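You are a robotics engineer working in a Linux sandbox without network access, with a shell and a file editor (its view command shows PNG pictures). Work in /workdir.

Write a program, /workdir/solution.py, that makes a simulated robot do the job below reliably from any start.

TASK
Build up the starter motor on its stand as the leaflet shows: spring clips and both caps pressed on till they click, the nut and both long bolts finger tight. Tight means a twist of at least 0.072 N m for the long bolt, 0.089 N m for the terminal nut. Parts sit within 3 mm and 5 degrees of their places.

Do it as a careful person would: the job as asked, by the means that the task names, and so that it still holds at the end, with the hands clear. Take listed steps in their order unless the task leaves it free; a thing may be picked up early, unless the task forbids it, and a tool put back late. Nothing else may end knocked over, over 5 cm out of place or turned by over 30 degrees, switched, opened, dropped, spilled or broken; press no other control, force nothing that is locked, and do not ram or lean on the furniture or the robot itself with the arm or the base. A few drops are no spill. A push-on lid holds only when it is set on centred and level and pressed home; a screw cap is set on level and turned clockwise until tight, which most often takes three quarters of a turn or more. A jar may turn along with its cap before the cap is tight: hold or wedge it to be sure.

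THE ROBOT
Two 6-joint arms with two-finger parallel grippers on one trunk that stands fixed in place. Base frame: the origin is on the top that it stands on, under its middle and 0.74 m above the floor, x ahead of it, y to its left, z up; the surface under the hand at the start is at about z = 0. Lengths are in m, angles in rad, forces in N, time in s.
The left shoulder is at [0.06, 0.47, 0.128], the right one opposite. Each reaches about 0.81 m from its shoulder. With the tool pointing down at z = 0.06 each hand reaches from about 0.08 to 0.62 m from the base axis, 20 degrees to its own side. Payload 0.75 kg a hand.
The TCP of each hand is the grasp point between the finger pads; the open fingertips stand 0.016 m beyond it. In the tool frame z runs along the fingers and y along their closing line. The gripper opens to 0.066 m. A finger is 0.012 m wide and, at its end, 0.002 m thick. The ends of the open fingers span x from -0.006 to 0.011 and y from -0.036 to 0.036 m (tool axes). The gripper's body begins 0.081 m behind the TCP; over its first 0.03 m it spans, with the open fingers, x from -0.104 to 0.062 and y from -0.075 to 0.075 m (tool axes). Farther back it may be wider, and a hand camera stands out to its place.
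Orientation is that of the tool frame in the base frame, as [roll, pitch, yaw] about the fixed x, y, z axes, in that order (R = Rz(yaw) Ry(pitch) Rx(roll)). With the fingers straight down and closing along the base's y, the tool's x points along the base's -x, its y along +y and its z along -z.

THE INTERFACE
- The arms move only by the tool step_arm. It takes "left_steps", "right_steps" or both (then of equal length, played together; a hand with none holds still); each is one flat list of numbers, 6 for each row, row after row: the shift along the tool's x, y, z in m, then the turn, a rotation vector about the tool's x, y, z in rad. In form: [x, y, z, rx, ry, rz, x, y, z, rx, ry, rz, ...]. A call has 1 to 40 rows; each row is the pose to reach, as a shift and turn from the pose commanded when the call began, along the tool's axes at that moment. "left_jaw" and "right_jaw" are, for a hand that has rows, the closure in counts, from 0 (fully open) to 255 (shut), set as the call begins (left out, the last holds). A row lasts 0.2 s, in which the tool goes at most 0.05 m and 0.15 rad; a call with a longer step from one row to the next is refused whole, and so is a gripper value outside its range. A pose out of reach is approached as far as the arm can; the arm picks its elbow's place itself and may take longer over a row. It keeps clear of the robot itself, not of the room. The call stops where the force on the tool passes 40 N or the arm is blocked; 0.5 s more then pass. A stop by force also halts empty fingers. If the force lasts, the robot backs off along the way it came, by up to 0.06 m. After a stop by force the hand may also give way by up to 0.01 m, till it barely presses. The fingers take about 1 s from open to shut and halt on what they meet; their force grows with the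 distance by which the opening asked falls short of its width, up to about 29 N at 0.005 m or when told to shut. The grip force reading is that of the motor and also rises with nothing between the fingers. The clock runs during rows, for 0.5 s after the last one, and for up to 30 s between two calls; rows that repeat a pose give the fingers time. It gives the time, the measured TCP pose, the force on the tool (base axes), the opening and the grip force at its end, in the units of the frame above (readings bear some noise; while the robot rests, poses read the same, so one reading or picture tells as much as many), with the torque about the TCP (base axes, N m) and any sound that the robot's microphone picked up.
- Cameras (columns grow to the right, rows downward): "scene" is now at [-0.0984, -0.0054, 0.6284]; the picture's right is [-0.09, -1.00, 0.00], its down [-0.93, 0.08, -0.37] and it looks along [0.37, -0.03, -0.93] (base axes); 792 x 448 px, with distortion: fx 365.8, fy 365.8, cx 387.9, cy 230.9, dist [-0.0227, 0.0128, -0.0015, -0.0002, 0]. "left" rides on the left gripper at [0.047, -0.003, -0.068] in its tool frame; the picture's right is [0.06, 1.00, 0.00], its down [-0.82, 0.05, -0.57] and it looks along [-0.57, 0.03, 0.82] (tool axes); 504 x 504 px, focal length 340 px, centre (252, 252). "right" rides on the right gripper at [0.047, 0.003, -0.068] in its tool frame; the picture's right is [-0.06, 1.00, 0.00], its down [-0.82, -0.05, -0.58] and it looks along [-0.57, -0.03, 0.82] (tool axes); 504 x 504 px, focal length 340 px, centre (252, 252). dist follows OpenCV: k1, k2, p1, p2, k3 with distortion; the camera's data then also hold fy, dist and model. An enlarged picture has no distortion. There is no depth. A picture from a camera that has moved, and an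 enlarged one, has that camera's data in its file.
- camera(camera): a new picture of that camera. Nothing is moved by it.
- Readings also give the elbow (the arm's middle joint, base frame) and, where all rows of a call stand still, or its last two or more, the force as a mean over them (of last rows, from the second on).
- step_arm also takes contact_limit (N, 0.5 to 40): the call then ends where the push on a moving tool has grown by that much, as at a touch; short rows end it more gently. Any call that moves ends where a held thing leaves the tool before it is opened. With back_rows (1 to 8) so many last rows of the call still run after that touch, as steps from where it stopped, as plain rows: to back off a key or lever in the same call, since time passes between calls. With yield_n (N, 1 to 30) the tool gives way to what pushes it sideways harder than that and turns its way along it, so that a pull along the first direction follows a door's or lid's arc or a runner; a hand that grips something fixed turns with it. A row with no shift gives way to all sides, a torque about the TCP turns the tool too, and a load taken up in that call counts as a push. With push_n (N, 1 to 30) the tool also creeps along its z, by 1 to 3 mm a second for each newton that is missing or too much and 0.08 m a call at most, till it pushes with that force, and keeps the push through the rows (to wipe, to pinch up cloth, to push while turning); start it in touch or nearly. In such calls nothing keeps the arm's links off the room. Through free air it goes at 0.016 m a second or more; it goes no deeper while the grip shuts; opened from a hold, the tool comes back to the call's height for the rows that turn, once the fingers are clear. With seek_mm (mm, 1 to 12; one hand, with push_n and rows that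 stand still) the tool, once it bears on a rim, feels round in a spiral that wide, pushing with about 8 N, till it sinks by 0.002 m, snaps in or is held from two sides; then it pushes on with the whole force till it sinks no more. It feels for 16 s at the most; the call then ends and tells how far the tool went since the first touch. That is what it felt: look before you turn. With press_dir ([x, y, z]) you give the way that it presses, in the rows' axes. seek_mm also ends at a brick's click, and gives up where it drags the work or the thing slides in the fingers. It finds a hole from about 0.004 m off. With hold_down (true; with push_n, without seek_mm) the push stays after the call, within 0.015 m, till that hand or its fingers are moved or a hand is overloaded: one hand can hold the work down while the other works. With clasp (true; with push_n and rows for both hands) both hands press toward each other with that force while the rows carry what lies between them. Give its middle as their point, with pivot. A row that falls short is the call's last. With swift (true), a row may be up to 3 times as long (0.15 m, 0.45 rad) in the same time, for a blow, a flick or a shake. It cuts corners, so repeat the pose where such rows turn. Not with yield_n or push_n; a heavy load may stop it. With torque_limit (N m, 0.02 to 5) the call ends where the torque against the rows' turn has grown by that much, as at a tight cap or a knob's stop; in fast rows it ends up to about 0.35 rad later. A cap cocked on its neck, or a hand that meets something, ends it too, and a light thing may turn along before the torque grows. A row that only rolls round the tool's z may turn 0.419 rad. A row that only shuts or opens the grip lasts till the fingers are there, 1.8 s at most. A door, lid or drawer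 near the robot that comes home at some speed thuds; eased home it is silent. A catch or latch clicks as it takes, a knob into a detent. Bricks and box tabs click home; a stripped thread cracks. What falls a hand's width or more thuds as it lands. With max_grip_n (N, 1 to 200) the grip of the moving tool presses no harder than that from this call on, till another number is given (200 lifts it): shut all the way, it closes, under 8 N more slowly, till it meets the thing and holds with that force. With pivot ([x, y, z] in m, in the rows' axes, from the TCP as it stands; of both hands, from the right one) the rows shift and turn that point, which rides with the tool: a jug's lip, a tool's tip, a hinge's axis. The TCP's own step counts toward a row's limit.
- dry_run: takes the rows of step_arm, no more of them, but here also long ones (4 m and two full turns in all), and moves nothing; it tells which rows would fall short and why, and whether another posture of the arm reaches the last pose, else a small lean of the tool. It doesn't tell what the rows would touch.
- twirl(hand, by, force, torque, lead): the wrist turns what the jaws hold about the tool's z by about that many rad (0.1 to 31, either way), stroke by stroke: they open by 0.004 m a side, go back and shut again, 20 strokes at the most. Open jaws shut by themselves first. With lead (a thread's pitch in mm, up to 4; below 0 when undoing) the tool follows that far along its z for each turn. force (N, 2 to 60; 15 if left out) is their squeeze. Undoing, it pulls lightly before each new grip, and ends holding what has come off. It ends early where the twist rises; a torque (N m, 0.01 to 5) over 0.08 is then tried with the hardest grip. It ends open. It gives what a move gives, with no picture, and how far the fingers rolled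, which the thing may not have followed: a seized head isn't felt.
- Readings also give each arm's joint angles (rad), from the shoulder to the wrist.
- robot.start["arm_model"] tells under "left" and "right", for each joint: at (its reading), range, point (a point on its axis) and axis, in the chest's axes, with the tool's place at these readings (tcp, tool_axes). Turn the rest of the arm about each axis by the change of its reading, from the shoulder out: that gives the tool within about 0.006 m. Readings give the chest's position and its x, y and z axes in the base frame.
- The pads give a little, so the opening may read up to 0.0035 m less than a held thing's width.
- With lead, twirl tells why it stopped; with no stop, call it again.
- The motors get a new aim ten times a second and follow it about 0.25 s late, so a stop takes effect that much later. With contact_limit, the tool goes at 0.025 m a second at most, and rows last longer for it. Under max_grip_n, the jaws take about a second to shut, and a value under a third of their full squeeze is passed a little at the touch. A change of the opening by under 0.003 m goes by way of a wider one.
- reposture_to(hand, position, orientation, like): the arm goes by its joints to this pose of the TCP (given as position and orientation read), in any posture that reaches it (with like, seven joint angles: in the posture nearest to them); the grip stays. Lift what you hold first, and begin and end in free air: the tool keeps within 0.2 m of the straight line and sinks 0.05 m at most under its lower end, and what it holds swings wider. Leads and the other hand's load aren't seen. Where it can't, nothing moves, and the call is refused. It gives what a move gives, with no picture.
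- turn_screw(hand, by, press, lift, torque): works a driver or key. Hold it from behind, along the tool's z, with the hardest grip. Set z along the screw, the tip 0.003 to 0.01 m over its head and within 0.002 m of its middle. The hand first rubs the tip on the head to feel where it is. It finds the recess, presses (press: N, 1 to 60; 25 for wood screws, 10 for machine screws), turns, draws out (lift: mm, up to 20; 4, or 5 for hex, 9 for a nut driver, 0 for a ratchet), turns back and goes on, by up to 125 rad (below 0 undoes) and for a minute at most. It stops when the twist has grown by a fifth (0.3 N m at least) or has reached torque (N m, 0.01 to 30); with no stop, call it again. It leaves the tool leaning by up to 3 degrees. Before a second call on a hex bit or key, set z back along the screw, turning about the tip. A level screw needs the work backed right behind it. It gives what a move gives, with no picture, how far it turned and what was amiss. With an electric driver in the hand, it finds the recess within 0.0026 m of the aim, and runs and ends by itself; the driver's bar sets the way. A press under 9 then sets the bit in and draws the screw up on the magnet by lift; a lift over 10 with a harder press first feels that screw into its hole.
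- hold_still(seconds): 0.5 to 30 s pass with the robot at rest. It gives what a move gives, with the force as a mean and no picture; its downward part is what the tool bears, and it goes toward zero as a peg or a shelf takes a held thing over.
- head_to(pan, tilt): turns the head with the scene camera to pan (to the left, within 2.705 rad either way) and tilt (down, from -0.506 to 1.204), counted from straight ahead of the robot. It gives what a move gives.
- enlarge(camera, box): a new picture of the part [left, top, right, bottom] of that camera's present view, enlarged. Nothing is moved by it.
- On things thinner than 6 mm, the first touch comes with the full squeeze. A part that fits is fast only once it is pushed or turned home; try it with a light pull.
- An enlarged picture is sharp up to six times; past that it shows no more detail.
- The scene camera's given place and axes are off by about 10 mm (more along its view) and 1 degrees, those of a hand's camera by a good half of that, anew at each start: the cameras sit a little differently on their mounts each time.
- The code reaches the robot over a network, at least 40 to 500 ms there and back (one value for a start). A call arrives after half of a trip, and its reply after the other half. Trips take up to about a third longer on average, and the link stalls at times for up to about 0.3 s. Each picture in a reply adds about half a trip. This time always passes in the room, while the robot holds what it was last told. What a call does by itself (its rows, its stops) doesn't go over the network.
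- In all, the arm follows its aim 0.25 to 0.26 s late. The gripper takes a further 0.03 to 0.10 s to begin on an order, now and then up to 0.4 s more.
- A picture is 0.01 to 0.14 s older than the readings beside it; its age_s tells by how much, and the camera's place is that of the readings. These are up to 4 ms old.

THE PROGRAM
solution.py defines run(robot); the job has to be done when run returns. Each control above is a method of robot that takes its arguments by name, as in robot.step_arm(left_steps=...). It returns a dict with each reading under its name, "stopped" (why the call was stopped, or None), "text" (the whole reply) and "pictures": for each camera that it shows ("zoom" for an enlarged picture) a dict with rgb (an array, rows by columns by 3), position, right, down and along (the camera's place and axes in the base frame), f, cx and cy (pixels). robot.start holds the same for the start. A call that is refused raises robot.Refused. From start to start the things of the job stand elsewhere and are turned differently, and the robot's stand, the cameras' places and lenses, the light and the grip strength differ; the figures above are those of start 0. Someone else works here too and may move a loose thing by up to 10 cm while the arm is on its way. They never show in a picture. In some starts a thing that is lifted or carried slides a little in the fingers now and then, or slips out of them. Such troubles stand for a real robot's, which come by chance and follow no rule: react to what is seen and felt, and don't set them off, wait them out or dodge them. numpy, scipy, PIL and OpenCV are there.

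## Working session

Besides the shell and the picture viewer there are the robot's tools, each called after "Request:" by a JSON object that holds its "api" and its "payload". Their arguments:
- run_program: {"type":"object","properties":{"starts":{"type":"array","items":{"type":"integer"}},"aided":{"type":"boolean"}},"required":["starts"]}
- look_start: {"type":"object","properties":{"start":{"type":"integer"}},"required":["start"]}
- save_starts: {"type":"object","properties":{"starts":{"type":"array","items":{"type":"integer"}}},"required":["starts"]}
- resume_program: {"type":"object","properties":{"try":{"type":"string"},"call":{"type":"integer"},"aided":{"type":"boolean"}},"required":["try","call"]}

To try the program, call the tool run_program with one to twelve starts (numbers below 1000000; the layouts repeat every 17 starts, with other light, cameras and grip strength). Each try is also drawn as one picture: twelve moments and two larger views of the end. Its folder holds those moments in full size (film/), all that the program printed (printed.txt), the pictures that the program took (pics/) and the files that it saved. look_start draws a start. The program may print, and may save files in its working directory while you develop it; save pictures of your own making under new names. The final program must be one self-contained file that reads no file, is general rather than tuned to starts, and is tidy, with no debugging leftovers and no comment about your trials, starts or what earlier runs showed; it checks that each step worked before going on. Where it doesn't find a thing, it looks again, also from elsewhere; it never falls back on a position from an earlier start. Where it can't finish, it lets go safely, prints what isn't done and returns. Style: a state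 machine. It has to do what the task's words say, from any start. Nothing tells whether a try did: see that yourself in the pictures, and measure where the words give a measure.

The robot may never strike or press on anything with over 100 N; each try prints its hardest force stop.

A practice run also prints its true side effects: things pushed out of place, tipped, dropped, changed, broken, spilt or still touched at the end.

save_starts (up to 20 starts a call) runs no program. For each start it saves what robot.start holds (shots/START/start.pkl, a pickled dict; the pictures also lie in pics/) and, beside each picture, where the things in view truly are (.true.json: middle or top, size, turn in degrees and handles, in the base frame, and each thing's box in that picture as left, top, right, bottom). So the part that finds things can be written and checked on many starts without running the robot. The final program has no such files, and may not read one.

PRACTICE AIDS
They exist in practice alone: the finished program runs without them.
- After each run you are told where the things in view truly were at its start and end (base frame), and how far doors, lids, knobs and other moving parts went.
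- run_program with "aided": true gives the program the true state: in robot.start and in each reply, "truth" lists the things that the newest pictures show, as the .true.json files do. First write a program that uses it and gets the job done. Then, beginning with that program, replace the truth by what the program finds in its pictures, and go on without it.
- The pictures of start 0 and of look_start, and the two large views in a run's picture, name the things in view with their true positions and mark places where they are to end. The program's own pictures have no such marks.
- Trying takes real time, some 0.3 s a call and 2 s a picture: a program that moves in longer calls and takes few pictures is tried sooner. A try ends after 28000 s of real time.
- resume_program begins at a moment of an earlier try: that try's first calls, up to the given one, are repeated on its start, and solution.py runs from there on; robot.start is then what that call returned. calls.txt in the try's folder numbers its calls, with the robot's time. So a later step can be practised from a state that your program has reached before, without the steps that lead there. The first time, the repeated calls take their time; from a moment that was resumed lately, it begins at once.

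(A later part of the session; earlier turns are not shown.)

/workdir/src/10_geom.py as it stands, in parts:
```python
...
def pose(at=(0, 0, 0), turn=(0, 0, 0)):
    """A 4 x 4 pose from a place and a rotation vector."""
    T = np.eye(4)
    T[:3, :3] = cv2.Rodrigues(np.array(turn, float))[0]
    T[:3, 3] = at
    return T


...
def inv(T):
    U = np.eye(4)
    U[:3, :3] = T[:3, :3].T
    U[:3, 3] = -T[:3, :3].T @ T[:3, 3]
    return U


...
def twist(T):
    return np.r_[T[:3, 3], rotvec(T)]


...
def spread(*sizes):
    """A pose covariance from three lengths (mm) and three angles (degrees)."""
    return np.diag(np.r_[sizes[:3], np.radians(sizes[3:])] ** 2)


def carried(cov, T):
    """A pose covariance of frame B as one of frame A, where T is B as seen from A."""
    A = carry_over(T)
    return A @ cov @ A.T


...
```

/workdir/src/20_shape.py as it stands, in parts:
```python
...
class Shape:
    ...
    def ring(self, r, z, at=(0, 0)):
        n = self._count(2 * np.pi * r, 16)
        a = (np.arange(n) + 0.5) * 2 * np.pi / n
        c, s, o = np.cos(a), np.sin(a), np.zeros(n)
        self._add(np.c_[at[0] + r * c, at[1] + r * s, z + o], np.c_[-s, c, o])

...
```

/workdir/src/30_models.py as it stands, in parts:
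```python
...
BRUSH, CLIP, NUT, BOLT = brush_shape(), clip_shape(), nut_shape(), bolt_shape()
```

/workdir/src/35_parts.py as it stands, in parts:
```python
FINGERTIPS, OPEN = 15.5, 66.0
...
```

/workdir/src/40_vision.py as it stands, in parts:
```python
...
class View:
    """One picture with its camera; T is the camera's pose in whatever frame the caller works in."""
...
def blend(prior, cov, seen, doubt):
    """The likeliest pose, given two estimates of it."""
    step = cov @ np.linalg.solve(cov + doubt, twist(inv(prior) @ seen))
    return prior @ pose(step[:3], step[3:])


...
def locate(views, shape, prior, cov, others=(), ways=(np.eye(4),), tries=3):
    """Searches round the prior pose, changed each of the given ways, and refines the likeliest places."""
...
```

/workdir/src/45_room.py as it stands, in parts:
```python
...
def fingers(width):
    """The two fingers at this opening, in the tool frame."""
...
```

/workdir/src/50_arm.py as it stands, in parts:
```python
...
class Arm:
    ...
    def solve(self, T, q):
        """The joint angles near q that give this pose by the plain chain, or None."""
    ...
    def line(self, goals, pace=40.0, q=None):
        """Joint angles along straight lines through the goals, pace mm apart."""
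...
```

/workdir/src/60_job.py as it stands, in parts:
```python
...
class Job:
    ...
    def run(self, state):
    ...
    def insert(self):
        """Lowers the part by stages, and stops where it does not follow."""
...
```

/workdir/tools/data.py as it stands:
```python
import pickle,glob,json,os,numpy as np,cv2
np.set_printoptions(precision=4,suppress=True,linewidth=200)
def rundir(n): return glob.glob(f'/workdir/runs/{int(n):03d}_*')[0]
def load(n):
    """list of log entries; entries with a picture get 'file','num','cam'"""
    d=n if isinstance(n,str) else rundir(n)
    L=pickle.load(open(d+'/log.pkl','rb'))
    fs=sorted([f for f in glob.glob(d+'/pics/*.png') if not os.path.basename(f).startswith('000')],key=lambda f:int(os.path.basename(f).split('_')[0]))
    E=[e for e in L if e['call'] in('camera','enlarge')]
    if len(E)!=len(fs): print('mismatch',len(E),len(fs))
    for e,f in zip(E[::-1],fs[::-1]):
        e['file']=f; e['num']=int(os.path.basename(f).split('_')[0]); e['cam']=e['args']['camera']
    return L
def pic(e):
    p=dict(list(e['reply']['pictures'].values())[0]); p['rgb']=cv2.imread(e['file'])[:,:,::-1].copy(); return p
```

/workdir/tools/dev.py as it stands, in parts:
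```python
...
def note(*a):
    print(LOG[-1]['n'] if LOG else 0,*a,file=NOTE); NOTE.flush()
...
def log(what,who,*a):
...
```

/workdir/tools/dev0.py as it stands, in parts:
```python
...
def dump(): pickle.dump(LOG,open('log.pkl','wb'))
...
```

View /tmp/a.png

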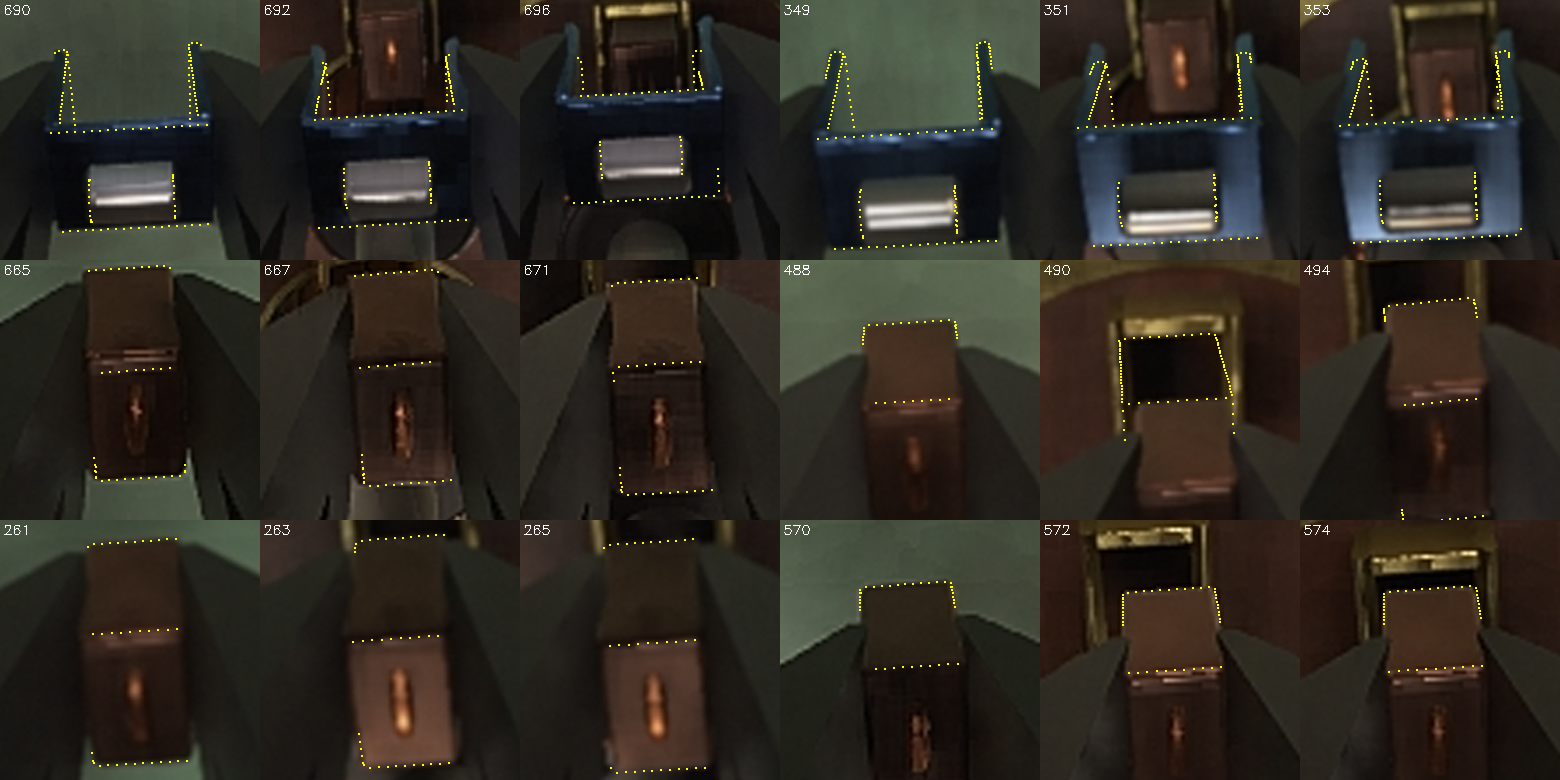

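```bash
cd /workdir && cat > tools/held_set.py <<'E'
import sys; sys.path.insert(0,'/workdir/tools')
from lib import *
import re
out=[]
for r in ('028','025','020','023','024'):
  for d in sorted(glob.glob(f'/workdir/runs/{r}*')):
    if not os.path.exists(d+'/log.pkl'): continue
    L={e['n']:e for e in load(d)}; F=[f for f in pickle.load(open(d+'/fits.pkl','rb')) if f['what']=='held']
    notes=open(d+'/note.txt').read(); G=[int(m) for m in re.findall(r'^(\d+)   grasped',notes,re.M)]; M=[int(m) for m in re.findall(r'^(\d+)   (?:stage|pressed)',notes,re.M)]
    last=None
    for f in F:
        if f['n'] not in L or 'file' not in L[f['n']] or f['fit']['seen'] is None: continue
        g=max([x for x in G if x<f['n']],default=0)
        if g!=last: out.append(dict(run=d[-11:],name=f['name'],gripped=f['fit']['prior'],pics=[])); last=g
        out[-1]['pics'].append(dict(n=f['n'],e=L[f['n']],cam=f['cam'],width=f['others'][0][0],touched=any(g<m<f['n'] for m in M),old=f['fit']['T']))
pickle.dump(out,open('/tmp/held.pkl','wb')); print(len(out))
E
sed -i '1a import os' tools/held_set.py; python tools/held_set.py
cat > tools/held_try.py <<'E'
import sys; sys.path.insert(0,'/workdir/tools')
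from lib import *
S=pickle.load(open('/tmp/held.pkl','rb'))
KIND={k.shape:k for k in (pinion,plate,housing,armature,holder,nut,brush,clip,collar,cover,bolt,red_cap,grey_cap)}
def old(h,view,kind):
    pinch = inv(h['gripped']) @ pose((kind.across, 0, FINGERTIPS - 2))
    firm, slid = carried(spread(1, 0.7, 1, 0.7, 1, 0.8), pinch), carried(spread(2.5, 0.8, 2.5, 2.5, 6, 2), pinch)
    swings = [(0, angle, 0) for angle in (-0.3, -0.15, 0.15, 0.3)] + [(angle, 0, 0) for angle in (-0.2, -0.1, 0.1, 0.2) if kind.aside]
    others = [(fingers(h['width']), np.eye(4), 0.6)]
    fits = [locate([view], kind.shape, h['hold'], cov, others) for cov in (firm, slid)]
    fits.append(locate([view], kind.shape, h['gripped'], slid, others, [pinch @ pose(turn=turn) @ inv(pinch) for turn in swings]))
    fit = fits[np.argmax([fit.score for fit in fits] - np.array([0, 0.04, 0.08]))]
    if fit.score<0.3: return
    shift = twist(inv(h['gripped']) @ fit.seen)
    odd = shift @ np.linalg.solve(firm + fit.doubt, shift)
    h['hold']=blend(h['gripped'], firm if odd < 25 else slid, fit.seen, fit.doubt)
def new(h,view,kind,K=3,MARGIN=1.5,ODD=25):
    pinch = inv(h['hold']) @ pose((kind.across, 0, FINGERTIPS - 2))
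    slid = carried(spread(2.5, 0.8, 2.5, 2.5, 6, 2), pinch)
    first=h.get('doubt') is None
    doubt = carried(spread(1, 0.7, 1, 0.7, 1, 0.8), pinch) if first else h['doubt']+slid/400
    swings = [(0, angle, 0) for angle in (-0.3, -0.15, 0, 0.15, 0.3)] + [(angle, 0, 0) for angle in (-0.2, -0.1, 0.1, 0.2) if kind.aside]
    others = [(fingers(h['width']), np.eye(4), 0.6)]
    fit = locate([view], kind.shape, h['hold'], doubt, others,tries=1)
    moved=locate([view], kind.shape, h['hold'], slid, others, [pinch @ pose(turn=turn) @ inv(pinch) for turn in swings],5)
    h['note']=f'{fit.score:.2f}/{moved.score:.2f}x{moved.count}'
    if moved.score>fit.score+MARGIN/np.sqrt(max(moved.count,1)): fit,doubt=moved,slid; h['note']+='M'
    if fit.score<0.3: return
    D=fit.doubt*(1 if first else K)
    shift = twist(inv(h['hold']) @ fit.seen)
    if shift @ np.linalg.solve(doubt + D, shift)>ODD: doubt=slid; h['note']+='O'
    h['hold']=blend(h['hold'], doubt, fit.seen, D); h['doubt']=doubt-doubt@np.linalg.solve(doubt+D,doubt)
if __name__=='__main__':
    half=int(sys.argv[1]); fn=eval(sys.argv[2]); R=[]
    for s in S[half::2]:
        P=[p for p in s['pics'] if not p['touched']]; kind=KIND[globals()[s['name']]]
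        if len(P)<2 or kind.radius>15: continue
        V=[View(pic(p['e']),p['cam']) for p in P]; h=dict(gripped=s['gripped'],hold=s['gripped'],width=P[0]['width']); fn(h,V[0],kind); ref=h['hold']; row=[]
        pinch=pose((kind.across,0,FINGERTIPS-2))
        for D in (np.eye(4),pose((0,0,-2)),pose((1.8,0,0)),pinch@pose(turn=(0,0.14,0))@inv(pinch),pinch@pose(turn=(0,-0.14,0))@inv(pinch)):
            g=dict(h,hold=D@ref,gripped=D@h['gripped']); notes=[]
            for v in V[1:]: fn(g,v,kind); notes.append(g.get('note',''))
            row.append(((g['hold']-ref)[:3,3],notes))
        R.append((s['run'],P[0]['n'],s['name'],row))
    pickle.dump(R,open(f'/tmp/ht{half}.pkl','wb'))
E
cat > /tmp/ht.py <<'E'
import pickle,numpy as np,sys
R=pickle.load(open('/tmp/ht0.pkl','rb'))+pickle.load(open('/tmp/ht1.pkl','rb'))
for k in sorted({r[2] for r in R}):
    E=np.array([[e for e,_ in r[3]] for r in R if r[2]==k]); xy=np.hypot(E[...,0],E[...,1])
    print(f'{k:9}',len(E),'xy rms',np.sqrt((xy**2).mean(0)).round(2),'z',np.sqrt((E[...,2]**2).mean(0)).round(1),'>1mm',(xy>1).sum(0))
if len(sys.argv)>1:
  for r in R:
    if np.hypot(*r[3][0][0][:2])>0.8: print(r[:3],r[3][0][0].round(1),r[3][0][1])
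E
ht(){ (OMP_NUM_THREADS=1 python tools/held_try.py 0 "$1" & OMP_NUM_THREADS=1 python tools/held_try.py 1 "$1"; wait); python /tmp/ht.py $2; }; time ht old; ht new v
```

```text
157
ARMATURE  6 xy rms [0.59 0.48 0.54 0.58 3.51] z [0.3 0.5 0.4 0.3 0.9] >1mm [0 0 0 0 2]
BOLT      8 xy rms [0.87 1.34 0.87 3.11 5.86] z [0.6 0.4 0.5 1.6 1.9] >1mm [2 2 2 3 7]
BRUSH     27 xy rms [0.66 1.78 1.49 1.17 1.5 ] z [1.3 2.3 2.2 1.9 2. ] >1mm [ 4 12  9  8  9]
CLIP      24 xy rms [1.72 1.63 1.13 2.2  2.57] z [1.1 0.9 0.5 1.5 1. ] >1mm [ 8  7  8 11 22]
COLLAR    4 xy rms [0.21 0.58 0.39 0.61 0.36] z [0.2 0.9 0.5 0.4 0.3] >1mm [0 0 0 0 0]
GREY_CAP  4 xy rms [0.16 0.31 0.23 0.26 0.23] z [0.2 0.5 0.3 0.3 0.3] >1mm [0 0 0 0 0]
NUT       6 xy rms [0.48 0.39 0.42 1.05 1.26] z [0.5 0.7 0.4 1.2 0.5] >1mm [0 0 0 5 6]
RED_CAP   4 xy rms [0.33 0.66 0.5  0.4  0.4 ] z [0.3 0.9 0.6 0.9 0.5] >1mm [0 0 0 0 0]
ARMATURE  6 xy rms [0.43 0.52 0.56 0.6  1.96] z [0.1 1.2 0.4 0.3 0.6] >1mm [0 0 0 1 1]
BOLT      8 xy rms [4.24 4.99 2.85 5.05 7.21] z [1.8 2.3 1.4 2.4 2.7] >1mm [2 5 4 4 6]
BRUSH     27 xy rms [0.65 1.35 3.   2.08 1.95] z [0.9 1.6 2.2 1.4 1.3] >1mm [ 1  5 13  8 12]
CLIP      24 xy rms [0.2  0.57 1.9  1.75 2.19] z [0.2 1.2 0.7 0.7 0.6] >1mm [ 0  1 15 17 22]
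COLLAR    4 xy rms [0.1  0.37 0.37 0.69 0.51] z [0.2 0.5 0.6 0.4 0.2] >1mm [0 0 0 0 0]
GREY_CAP  4 xy rms [0.08 0.28 0.18 0.46 0.22] z [0.1 0.4 0.2 0.3 0.3] >1mm [0 0 0 0 0]
NUT       6 xy rms [0.18 2.84 3.91 0.98 1.15] z [0.3 1.6 1.6 1.  0.5] >1mm [0 2 1 3 5]
RED_CAP   4 xy rms [0.13 0.49 0.42 0.79 0.31] z [0.1 0.7 0.5 0.2 0.4] >1mm [0 0 0 1 0]
('028_start35', 533, 'BRUSH') [ 3.2 -0.2  4.4] ['0.37/0.82x43M']
('028_start35', 988, 'BOLT') [-11.9  -0.8   5. ] ['0.63/0.79x149M']
('028_start35', 906, 'BOLT') [ 1.3  0.1 -0.3] ['0.69/0.75x152']
real	0m54.593s
user	1m37.907s
sys	0m1.858s
```

```bash
cd /workdir && cat src/20_shape.py | sed -n 1,75p; python tools/show.py 028_start35 988 990 028_start46 531 533 535 --cols 5 --sc 1.5 --crop 300 --only BOLT;  python - <<'E'
import cv2,numpy as np,subprocess
subprocess.run('python tools/show.py 028_start35 988 990 906 908 --cols 4 --sc 2.5 --crop 380 --only BOLT',shell=True)
a=cv2.imread('/tmp/a.png')
subprocess.run('python tools/show.py 028_start35 533 535 020_start21 184 186 --cols 4 --sc 3.5 --crop 380 --raw --only BRUSH',shell=True)
cv2.imwrite('/tmp/a.png',np.vstack([a,cv2.imread('/tmp/a.png')]))
E
```

```text
# ---------------------------------------------------------------- shapes

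class Shape:
    """The edges of a thing, for finding it, and its solids, for telling what it hides."""

    def __init__(self, spacing=1.5):
        self.spacing = spacing
        self.points, self.tangents = np.zeros((0, 3)), np.zeros((0, 3))
        self.walls, self.tubes, self.blocks = [], [], []

    def _count(self, length, least):
        return max(least, int(length / self.spacing))

    def _add(self, points, tangents):
        self.points = np.vstack([self.points, points])
        self.tangents = np.vstack([self.tangents, tangents])

    def ring(self, r, z, at=(0, 0)):
        n = self._count(2 * np.pi * r, 16)
        a = (np.arange(n) + 0.5) * 2 * np.pi / n
        c, s, o = np.cos(a), np.sin(a), np.zeros(n)
        self._add(np.c_[at[0] + r * c, at[1] + r * s, z + o], np.c_[-s, c, o])

    def line(self, a, b):
        a, b = np.array(a, float), np.array(b, float)
        length = np.linalg.norm(b - a)
        n = self._count(length, 2)
        self._add(a + np.outer((np.arange(n) + 0.7) / (n + 0.4), b - a), np.tile((b - a) / length, (n, 1)))

    def outline(self, corners):
        for a, b in zip(corners, corners[1:]):
            self.line(a, b)

    def tube(self, r, z0, z1, bore=0.0, at=(0, 0), outline=True):
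        self.tubes.append((at[0], at[1], z0, z1, bore, r))
        if outline:
            n = self._count(z1 - z0, 2)
            self.walls += [(at[0], at[1], z0 + (z1 - z0) * (i + 0.7) / (n + 0.4), r) for i in range(n)]

    def turned(self, rings=(), walls=(), fill=(), at=(0, 0)):
        """Adds a round body: its rings (r, z), its walls and its unseen fill (r, z0, z1 and any bore)."""
        for ring in rings:
            self.ring(*ring, at=at)
        for wall in walls:
            self.tube(*wall, at=at)
        for solid in fill:
            self.tube(*solid, at=at, outline=False)
        return self

    def hull(self, corners):
        self.blocks.append(np.unique(ConvexHull(corners).equations.round(6), axis=0))

    def prism(self, corners, z0, z1, edges="tbs"):
        """A convex upright prism; edges names which of its top, bottom and side edges show."""
        corners = [tuple(c) for c in corners]
        self.hull([c + (z,) for c in corners for z in (z0, z1)])
        for a, b in zip(corners, corners[1:] + corners[:1]):
            if "t" in edges:
                self.line(a + (z1,), b + (z1,))
            if "b" in edges:
                self.line(a + (z0,), b + (z0,))
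            if "s" in edges:
                self.line(a + (z0,), a + (z1,))

    def box(self, x0, x1, y0, y1, z0, z1, edges="tbs", yaw=0.0):
        corners = apply(flat(0, 0, 0, yaw), [(x0, y0, 0), (x1, y0, 0), (x1, y1, 0), (x0, y1, 0)])
        self.prism(corners[:, :2], z0, z1, edges)

    def hexagon(self, flats, z0, z1, at=(0, 0), edges="tbs", yaw=0.0):
        a = yaw + np.arange(6) * np.pi / 3
        self.prism(np.c_[np.cos(a), np.sin(a)] * flats / np.sqrt(3) + at, z0, z1, edges)

    def add(self, other, T):
        """Takes in another shape that stands upright at T."""
```

View /tmp/a.png

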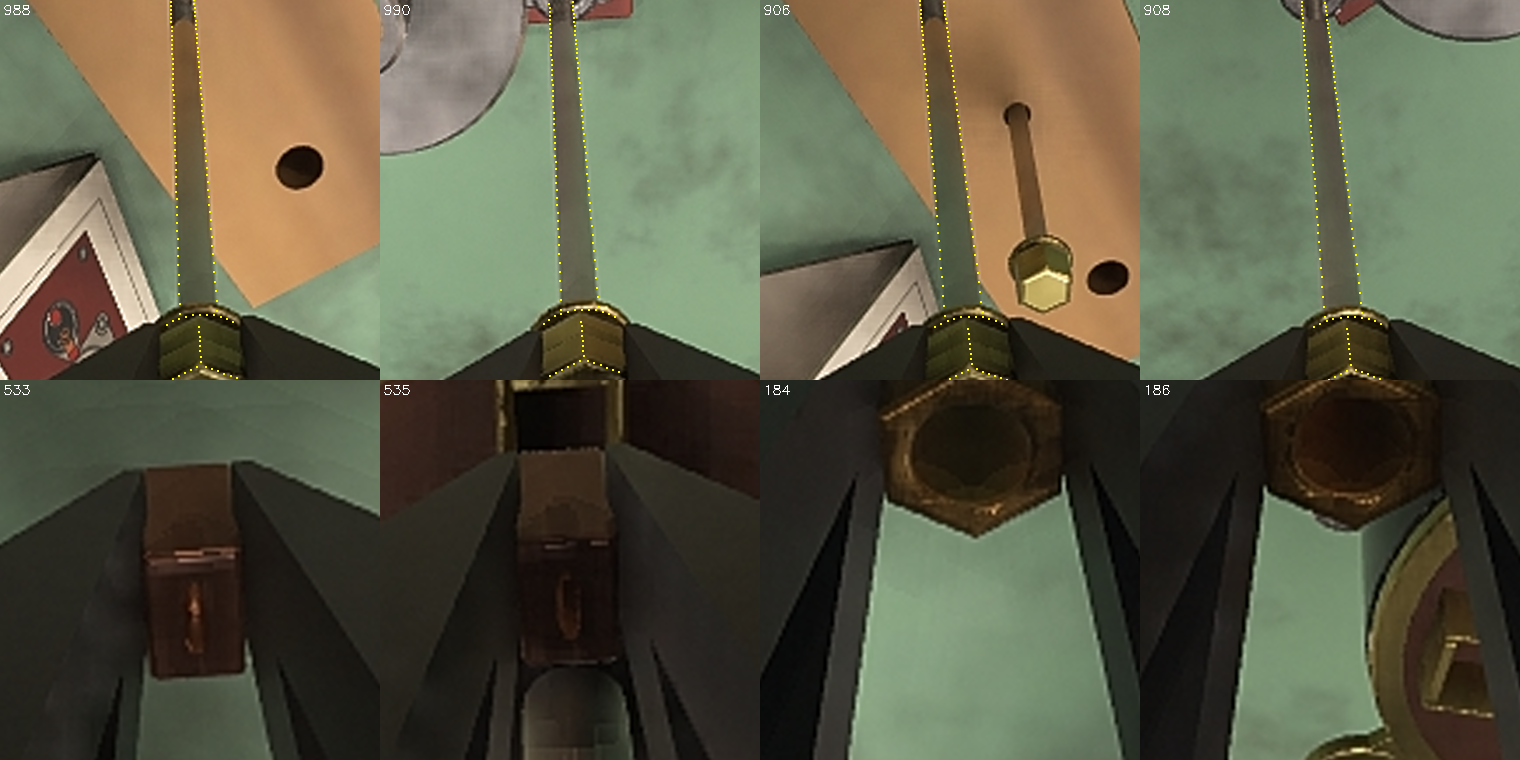

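```bash
cd /workdir && python - <<'E'
s=open('tools/held_try.py').read()
a=s.index('def new('); b=s.index("if __name__")
s=s[:a]+'''def new(h,view,kind,K=3,MARGIN=1.0,ODD=20,Q=400,SL=(1.5, 0.6, 2.5, 2.5, 5, 2)):
    pinch = inv(h['hold']) @ pose((kind.across, 0, FINGERTIPS - 2))
    slid = carried(spread(*SL), pinch)
    first=h.get('doubt') is None
    doubt = carried(spread(1, 0.7, 1, 0.7, 1, 0.8), pinch) if first else h['doubt']+slid/Q
    swings = [(0, angle, 0) for angle in (-0.3, -0.15, 0.15, 0.3)] + [(angle, 0, 0) for angle in (-0.2, -0.1, 0.1, 0.2) if kind.aside]
    others = [(fingers(h['width']), np.eye(4), 0.6)]
    fits=[locate([view], kind.shape, h['hold'], cov, others) for cov in (doubt+slid/25,slid)]
    fits.append(locate([view], kind.shape, h['hold'], slid, others, [pinch @ pose(turn=turn) @ inv(pinch) for turn in swings]))
    k=np.argmax([f.score-i*MARGIN/np.sqrt(fits[0].count+1) for i,f in enumerate(fits)]); fit=fits[k]
    h['note']='/'.join(f'{f.score:.2f}' for f in fits)+f'x{fits[0].count}:{k}'
    if fit.score<0.3: return
    D=fit.doubt*(1 if first else K)
    shift = twist(inv(h['hold']) @ fit.seen)
    if shift @ np.linalg.solve(doubt + D, shift)>ODD: doubt=slid; h['note']+='O'
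    h['hold']=blend(h['hold'], doubt, fit.seen, D); h['doubt']=doubt-doubt@np.linalg.solve(doubt+D,doubt)
def tips(sp):
    CLIP.spacing=sp
    for x in (-5.95,5.95):
        for side in (1,-1): CLIP.line((x,7*side,0),(x,8*side,0))
    return new
from functools import partial as P_
'''+s[b:]
open('tools/held_try.py','w').write(s)
E
ht(){ echo "== $1"; (OMP_NUM_THREADS=1 python tools/held_try.py 0 "$1" & OMP_NUM_THREADS=1 python tools/held_try.py 1 "$1"; wait); python /tmp/ht.py $2 | grep -v "^COLLAR\|^GREY\|^RED"; }; ht new v; ht "tips(0.12)" v; ht "P_(tips(0.12),ODD=12)" v;  ht "P_(tips(0.12),K=2,Q=50)" v
```

```text
== new
ARMATURE  6 xy rms [0.43 0.39 0.41 2.02 7.02] z [0.1 0.5 0.5 0.7 1.4] >1mm [0 0 0 2 4]
BOLT      8 xy rms [1.28 0.75 0.75 3.15 6.12] z [0.5 0.8 0.6 1.6 2.4] >1mm [2 2 2 4 8]
BRUSH     27 xy rms [0.24 0.69 0.84 1.19 1.28] z [0.4 1.3 1.6 1.2 1.3] >1mm [0 3 8 5 5]
CLIP      24 xy rms [0.67 0.94 0.82 1.17 2.01] z [0.4 0.7 0.6 0.8 0.4] >1mm [ 1  6  4 11 22]
NUT       6 xy rms [0.2  0.54 0.42 0.71 1.15] z [0.2 0.7 0.7 1.4 0.4] >1mm [0 0 0 1 4]
('028_start35', 988, 'BOLT') [ 3.1 -0.8  1.3] ['0.77/0.73/0.79x151:0O']
('028_start50', 690, 'CLIP') [-3.  -0.1  0.6] ['0.56/0.65/0.67x138:1O', '0.60/0.63/0.61x112:0', '0.57/0.52/0.58x109:0']
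('020_start21', 603, 'BOLT') [1.5 0.  0. ] ['0.81/0.81/0.77x152:0', '0.78/0.78/0.80x152:0']
== tips(0.12)
ARMATURE  6 xy rms [0.43 0.39 0.41 2.02 7.02] z [0.1 0.5 0.5 0.7 1.4] >1mm [0 0 0 2 4]
BOLT      8 xy rms [1.28 0.75 0.75 3.15 6.12] z [0.5 0.8 0.6 1.6 2.4] >1mm [2 2 2 4 8]
BRUSH     27 xy rms [0.24 0.69 0.84 1.19 1.28] z [0.4 1.3 1.6 1.2 1.3] >1mm [0 3 8 5 5]
CLIP      24 xy rms [0.14 0.33 0.4  0.26 1.73] z [0.4 0.6 0.6 0.7 0.6] >1mm [ 0  0  0  0 15]
NUT       6 xy rms [0.2  0.54 0.42 0.71 1.15] z [0.2 0.7 0.7 1.4 0.4] >1mm [0 0 0 1 4]
('028_start35', 988, 'BOLT') [ 3.1 -0.8  1.3] ['0.77/0.73/0.79x151:0O']
('020_start21', 603, 'BOLT') [1.5 0.  0. ] ['0.81/0.81/0.77x152:0', '0.78/0.78/0.80x152:0']
== P_(tips(0.12),ODD=12)
ARMATURE  6 xy rms [0.43 0.39 0.41 2.02 7.02] z [0.1 0.5 0.5 0.7 1.4] >1mm [0 0 0 2 4]
BOLT      8 xy rms [1.28 0.75 0.76 3.14 6.15] z [0.5 0.8 0.7 1.6 2.4] >1mm [2 2 2 4 8]
BRUSH     27 xy rms [0.24 0.69 0.84 0.56 1.29] z [0.4 1.3 1.6 0.9 1.4] >1mm [0 3 8 2 5]
CLIP      24 xy rms [0.13 0.33 0.35 0.26 1.71] z [0.5 0.6 0.7 0.7 0.6] >1mm [ 0  0  0  0 15]
NUT       6 xy rms [0.35 0.54 0.42 0.66 1.15] z [0.2 0.7 0.7 1.6 0.4] >1mm [0 0 0 1 4]
('028_start35', 988, 'BOLT') [ 3.1 -0.8  1.3] ['0.77/0.73/0.79x151:0O']
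('020_start21', 603, 'BOLT') [1.5 0.  0. ] ['0.81/0.81/0.77x152:0', '0.78/0.78/0.80x152:0']
== P_(tips(0.12),K=2,Q=50)
ARMATURE  6 xy rms [0.59 0.39 0.44 2.03 5.62] z [0.2 0.8 0.4 0.7 1.3] >1mm [0 0 0 2 4]
BOLT      8 xy rms [2.19 1.71 0.82 3.18 5.88] z [0.4 0.8 0.6 1.6 2.3] >1mm [2 3 2 4 8]
BRUSH     27 xy rms [0.31 0.63 0.82 0.68 0.61] z [0.6 1.3 1.6 0.9 1.3] >1mm [0 1 6 2 4]
CLIP      24 xy rms [0.21 0.38 0.36 0.31 1.56] z [0.4 0.8 0.6 0.7 0.6] >1mm [ 0  0  0  0 12]
NUT       6 xy rms [0.41 0.53 0.55 0.63 1.07] z [0.4 0.9 0.7 1.  0.5] >1mm [0 1 0 1 5]
('028_start35', 988, 'BOLT') [ 5.8 -0.8  0.5] ['0.73/0.73/0.79x152:0O']
('028_start46', 248, 'ARMATURE') [ 0.9  0.1 -0.2] ['0.48/0.48/0.38x296:0']
('020_start17', 108, 'ARMATURE') [ 0.9  0.1 -0. ] ['0.49/0.48/0.34x306:0']
('020_start21', 603, 'BOLT') [1.8 0.1 0.1] ['0.81/0.81/0.77x152:0', '0.78/0.78/0.79x152:0']
```

```bash
cd /workdir && python - <<'E'
s=open('tools/held_try.py').read()
s=s.replace("    return new\n","    if bolt_n:\n        BOLT.spacing=14.5/bolt_n; BOLT.ring(2.3,0.5)\n    return new\n").replace("def tips(sp):","def tips(sp,bolt_n=0):")
s=s.replace("for angle in (-0.3, -0.15, 0.15, 0.3)] + [(angle, 0, 0) for angle in (-0.2, -0.1, 0.1, 0.2) if kind.aside]\n    others = [(fingers(h['width']), np.eye(4), 0.6)]\n    fits=","for angle in np.arange(-0.3,0.31,min(0.15,3/kind.height))] + [(angle, 0, 0) for angle in (-0.2, -0.1, 0.1, 0.2) if kind.aside]\n    others = [(fingers(h['width']), np.eye(4), 0.6)]\n    fits=")
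s=s.replace("kind.radius>15: continue","kind.radius>15 or kind.height<100: continue")
open('tools/held_try.py','w').write(s)
E
ht(){ echo "== $1"; (OMP_NUM_THREADS=1 python tools/held_try.py 0 "$1" & OMP_NUM_THREADS=1 python tools/held_try.py 1 "$1"; wait); python /tmp/ht.py $2 | grep -v "^COLLAR\|^GREY\|^RED"; }; ht "P_(tips(0.12),ODD=15)" v; ht "P_(tips(0.12,64),ODD=15)" v; ht "P_(tips(0.12,120),ODD=15)" v;  python tools/show.py 028_start35 988 990 020_start21 603 605 607 --cols 5 --sc 1 --only BOLT; python - <<'E'
import cv2
a=cv2.imread('/tmp/a.png'); print(a.shape)
import numpy as np
w=a.shape[1]//5
cv2.imwrite('/tmp/a.png',np.hstack([cv2.resize(a[0:130,i*w+190:i*w+300],None,fx=2.8,fy=2.8,interpolation=cv2.INTER_CUBIC) for i in range(5)]))
E
```

```text
== P_(tips(0.12),ODD=15)
ARMATURE  6 xy rms [0.43 0.39 0.41 2.02 7.02] z [0.1 0.5 0.5 0.7 1.4] >1mm [0 0 0 2 4]
BOLT      8 xy rms [1.28 0.75 0.76 3.24 6.15] z [0.5 0.8 0.7 1.7 2.4] >1mm [2 2 2 5 8]
('028_start35', 988, 'BOLT') [ 3.1 -0.8  1.3] ['0.77/0.73/0.78x151:0O']
('020_start21', 603, 'BOLT') [1.5 0.  0. ] ['0.81/0.81/0.81x152:0', '0.78/0.78/0.78x152:0']
== P_(tips(0.12,64),ODD=15)
ARMATURE  6 xy rms [0.43 0.39 0.41 2.02 7.02] z [0.1 0.5 0.5 0.7 1.4] >1mm [0 0 0 2 4]
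BOLT      8 xy rms [1.9  2.   4.1  3.06 6.21] z [1.2 1.1 1.7 1.9 2.5] >1mm [3 4 3 5 5]
('028_start35', 988, 'BOLT') [ 0.9 -0.8  1.8] ['0.81/0.80/0.73x182:0O']
('028_start46', 1021, 'BOLT') [-4.9 -0.2  2.9] ['0.72/0.70/0.72x182:0O', '0.74/0.74/0.74x183:0']
('020_start21', 603, 'BOLT') [ 1.7  0.  -0. ] ['0.80/0.80/0.80x183:0', '0.77/0.77/0.77x183:0']
== P_(tips(0.12,120),ODD=15)
ARMATURE  6 xy rms [0.43 0.39 0.41 2.02 7.02] z [0.1 0.5 0.5 0.7 1.4] >1mm [0 0 0 2 4]
BOLT      8 xy rms [1.91 1.92 1.91 2.21 4.2 ] z [1.2 1.  1.1 1.5 1.9] >1mm [3 3 3 4 4]
('028_start35', 988, 'BOLT') [ 0.9 -0.8  1.9] ['0.80/0.80/0.80x210:0O']
('028_start46', 1021, 'BOLT') [-4.9 -0.2  3. ] ['0.70/0.66/0.71x209:0O', '0.74/0.74/0.74x211:0']
('020_start21', 603, 'BOLT') [ 1.8  0.1 -0. ] ['0.79/0.80/0.80x210:0', '0.76/0.76/0.81x210:0']
(504, 2520, 3)
```

View /tmp/a.png

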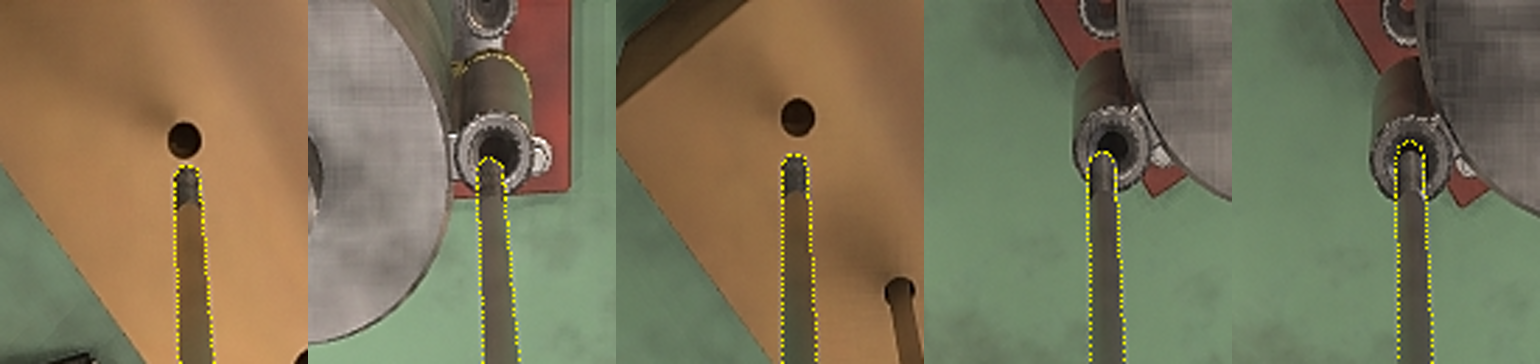

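```bash
cd /workdir && python - <<'E'
s=open('tools/held_try.py').read()
s=s.replace("slid = carried(spread(*SL), pinch)","a=min(5,A/kind.height); slid = carried(spread(1.5,0.6,2.5,a/2,a,2), pinch)").replace("SL=(1.5, 0.6, 2.5, 2.5, 5, 2)","A=120")
s=s.replace("np.arange(-0.3,0.31,min(0.15,3/kind.height))","(-0.3,-0.15,0.15,0.3)")
s=s.replace("kind.radius>15 or kind.height<100: continue","kind.radius>99: continue")
open('tools/held_try.py','w').write(s)
E
ht(){ echo "== $1"; (OMP_NUM_THREADS=1 python tools/held_try.py 0 "$1" & OMP_NUM_THREADS=1 python tools/held_try.py 1 "$1"; wait); python /tmp/ht.py $2 ; }; ht "P_(tips(0.12),ODD=15,A=100)" v; ht "P_(tips(0.12),ODD=15,A=60,K=2)" v
```

```text
== P_(tips(0.12),ODD=15,A=100)
ARMATURE  6 xy rms [0.16 0.36 0.43 3.24 2.4 ] z [0.1 0.5 0.4 0.7 0.6] >1mm [0 0 0 6 6]
BOLT      8 xy rms [0.43 0.58 0.81 1.06 8.26] z [0.9 0.9 0.7 1.7 2.5] >1mm [1 1 2 3 7]
BRUSH     27 xy rms [0.24 0.69 0.85 0.56 1.29] z [0.4 1.3 1.6 0.9 1.4] >1mm [0 3 8 2 5]
CLIP      24 xy rms [0.13 0.32 0.38 0.26 1.8 ] z [0.4 0.6 0.7 0.8 0.6] >1mm [ 0  0  0  0 15]
COLLAR    4 xy rms [0.11 0.41 0.44 0.5  0.54] z [0.2 0.5 0.6 0.4 0.2] >1mm [0 0 0 0 0]
COVER     4 xy rms [0.07 0.14 0.14 0.14 0.17] z [0.1 0.1 0.1 0.1 0.1] >1mm [0 0 0 0 0]
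GREY_CAP  4 xy rms [0.09 0.29 0.32 0.57 0.14] z [0.1 0.4 0.4 0.4 0.3] >1mm [0 0 0 0 0]
HOLDER    6 xy rms [0.03 0.09 0.1  0.29 0.11] z [0.1 0.1 0.1 0.5 0.4] >1mm [0 0 0 0 0]
HOUSING   6 xy rms [10.91 10.44 10.92  3.31  3.66] z [5.4 4.8 5.4 0.4 1.2] >1mm [1 1 1 1 1]
NUT       6 xy rms [0.2  0.54 0.42 0.66 1.15] z [0.2 0.7 0.7 1.6 0.4] >1mm [0 0 0 1 4]
PINION    9 xy rms [0.08 0.3  0.3  0.48 0.3 ] z [0.1 0.2 0.2 0.2 0.2] >1mm [0 0 0 0 0]
PLATE     9 xy rms [0.02 0.06 0.05 0.18 0.09] z [0.  0.1 0.1 0.2 0.1] >1mm [0 0 0 0 0]
RED_CAP   4 xy rms [0.11 0.43 0.56 0.42 0.3 ] z [0.1 0.6 1.1 0.4 0.8] >1mm [0 0 0 0 0]
('028_start35', 988, 'BOLT') [ 0.9 -0.8  1.8] ['0.82/0.81/0.75x151:0O']
('020_start17', 73, 'HOUSING') [-1.  26.7 13.3] ['0.19/0.24/0.65x163:2O', '0.18/0.23/0.40x209:2O']
== P_(tips(0.12),ODD=15,A=60,K=2)
ARMATURE  6 xy rms [0.19 0.35 0.42 4.84 4.02] z [0.1 0.5 0.4 1.  0.9] >1mm [0 0 0 6 6]
BOLT      8 xy rms [0.44 0.57 0.54 1.62 7.98] z [0.9 1.  0.8 2.6 1.9] >1mm [1 1 1 5 7]
BRUSH     27 xy rms [0.4  0.72 0.83 1.43 1.52] z [0.6 1.3 1.6 1.3 1.7] >1mm [ 2  4  7  4 10]
CLIP      24 xy rms [0.14 0.31 0.36 0.32 2.01] z [0.4 0.6 0.7 0.9 0.6] >1mm [ 0  0  0  0 18]
COLLAR    4 xy rms [0.14 0.44 0.46 0.38 0.54] z [0.3 0.6 0.7 0.5 0.2] >1mm [0 0 0 0 0]
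COVER     4 xy rms [0.07 0.13 0.14 0.13 0.18] z [0.1 0.1 0.1 0.1 0.1] >1mm [0 0 0 0 0]
GREY_CAP  4 xy rms [0.11 0.28 0.3  0.62 0.14] z [0.2 0.3 0.4 0.6 0.3] >1mm [0 0 0 0 0]
HOLDER    6 xy rms [0.04 0.08 0.09 0.07 0.08] z [0.1 0.1 0.1 0.1 0.3] >1mm [0 0 0 0 0]
HOUSING   6 xy rms [10.25 10.25 10.24 10.58  3.33] z [5.8 5.8 4.6 3.9 0.1] >1mm [1 1 1 1 1]
NUT       6 xy rms [0.24 0.57 0.44 0.69 1.29] z [0.3 0.7 0.7 1.9 0.5] >1mm [0 0 0 1 5]
PINION    9 xy rms [0.09 0.27 0.27 0.68 0.43] z [0.1 0.2 0.2 0.2 0.2] >1mm [0 0 0 1 0]
PLATE     9 xy rms [0.02 0.05 0.05 0.18 0.09] z [0.  0.1 0.1 0.2 0.1] >1mm [0 0 0 0 0]
RED_CAP   4 xy rms [0.14 0.44 0.51 0.79 0.28] z [0.1 0.5 0.6 0.5 0.4] >1mm [0 0 0 1 0]
('028_start35', 988, 'BOLT') [ 0.9 -0.7  1.8] ['0.81/0.81/0.68x151:0O']
('020_start17', 73, 'HOUSING') [-0.3 25.1 14.2] ['0.19/0.24/0.64x163:2O', '0.15/0.19/0.40x208:2O']
('028_start35', 570, 'BRUSH') [ 1.1  0.2 -0.7] ['0.78/0.81/0.79x53:0O', '0.78/0.68/0.67x55:0']
('020_start17', 304, 'BRUSH') [ 1.3  0.1 -2. ] ['0.59/0.66/0.64x58:0O']
```

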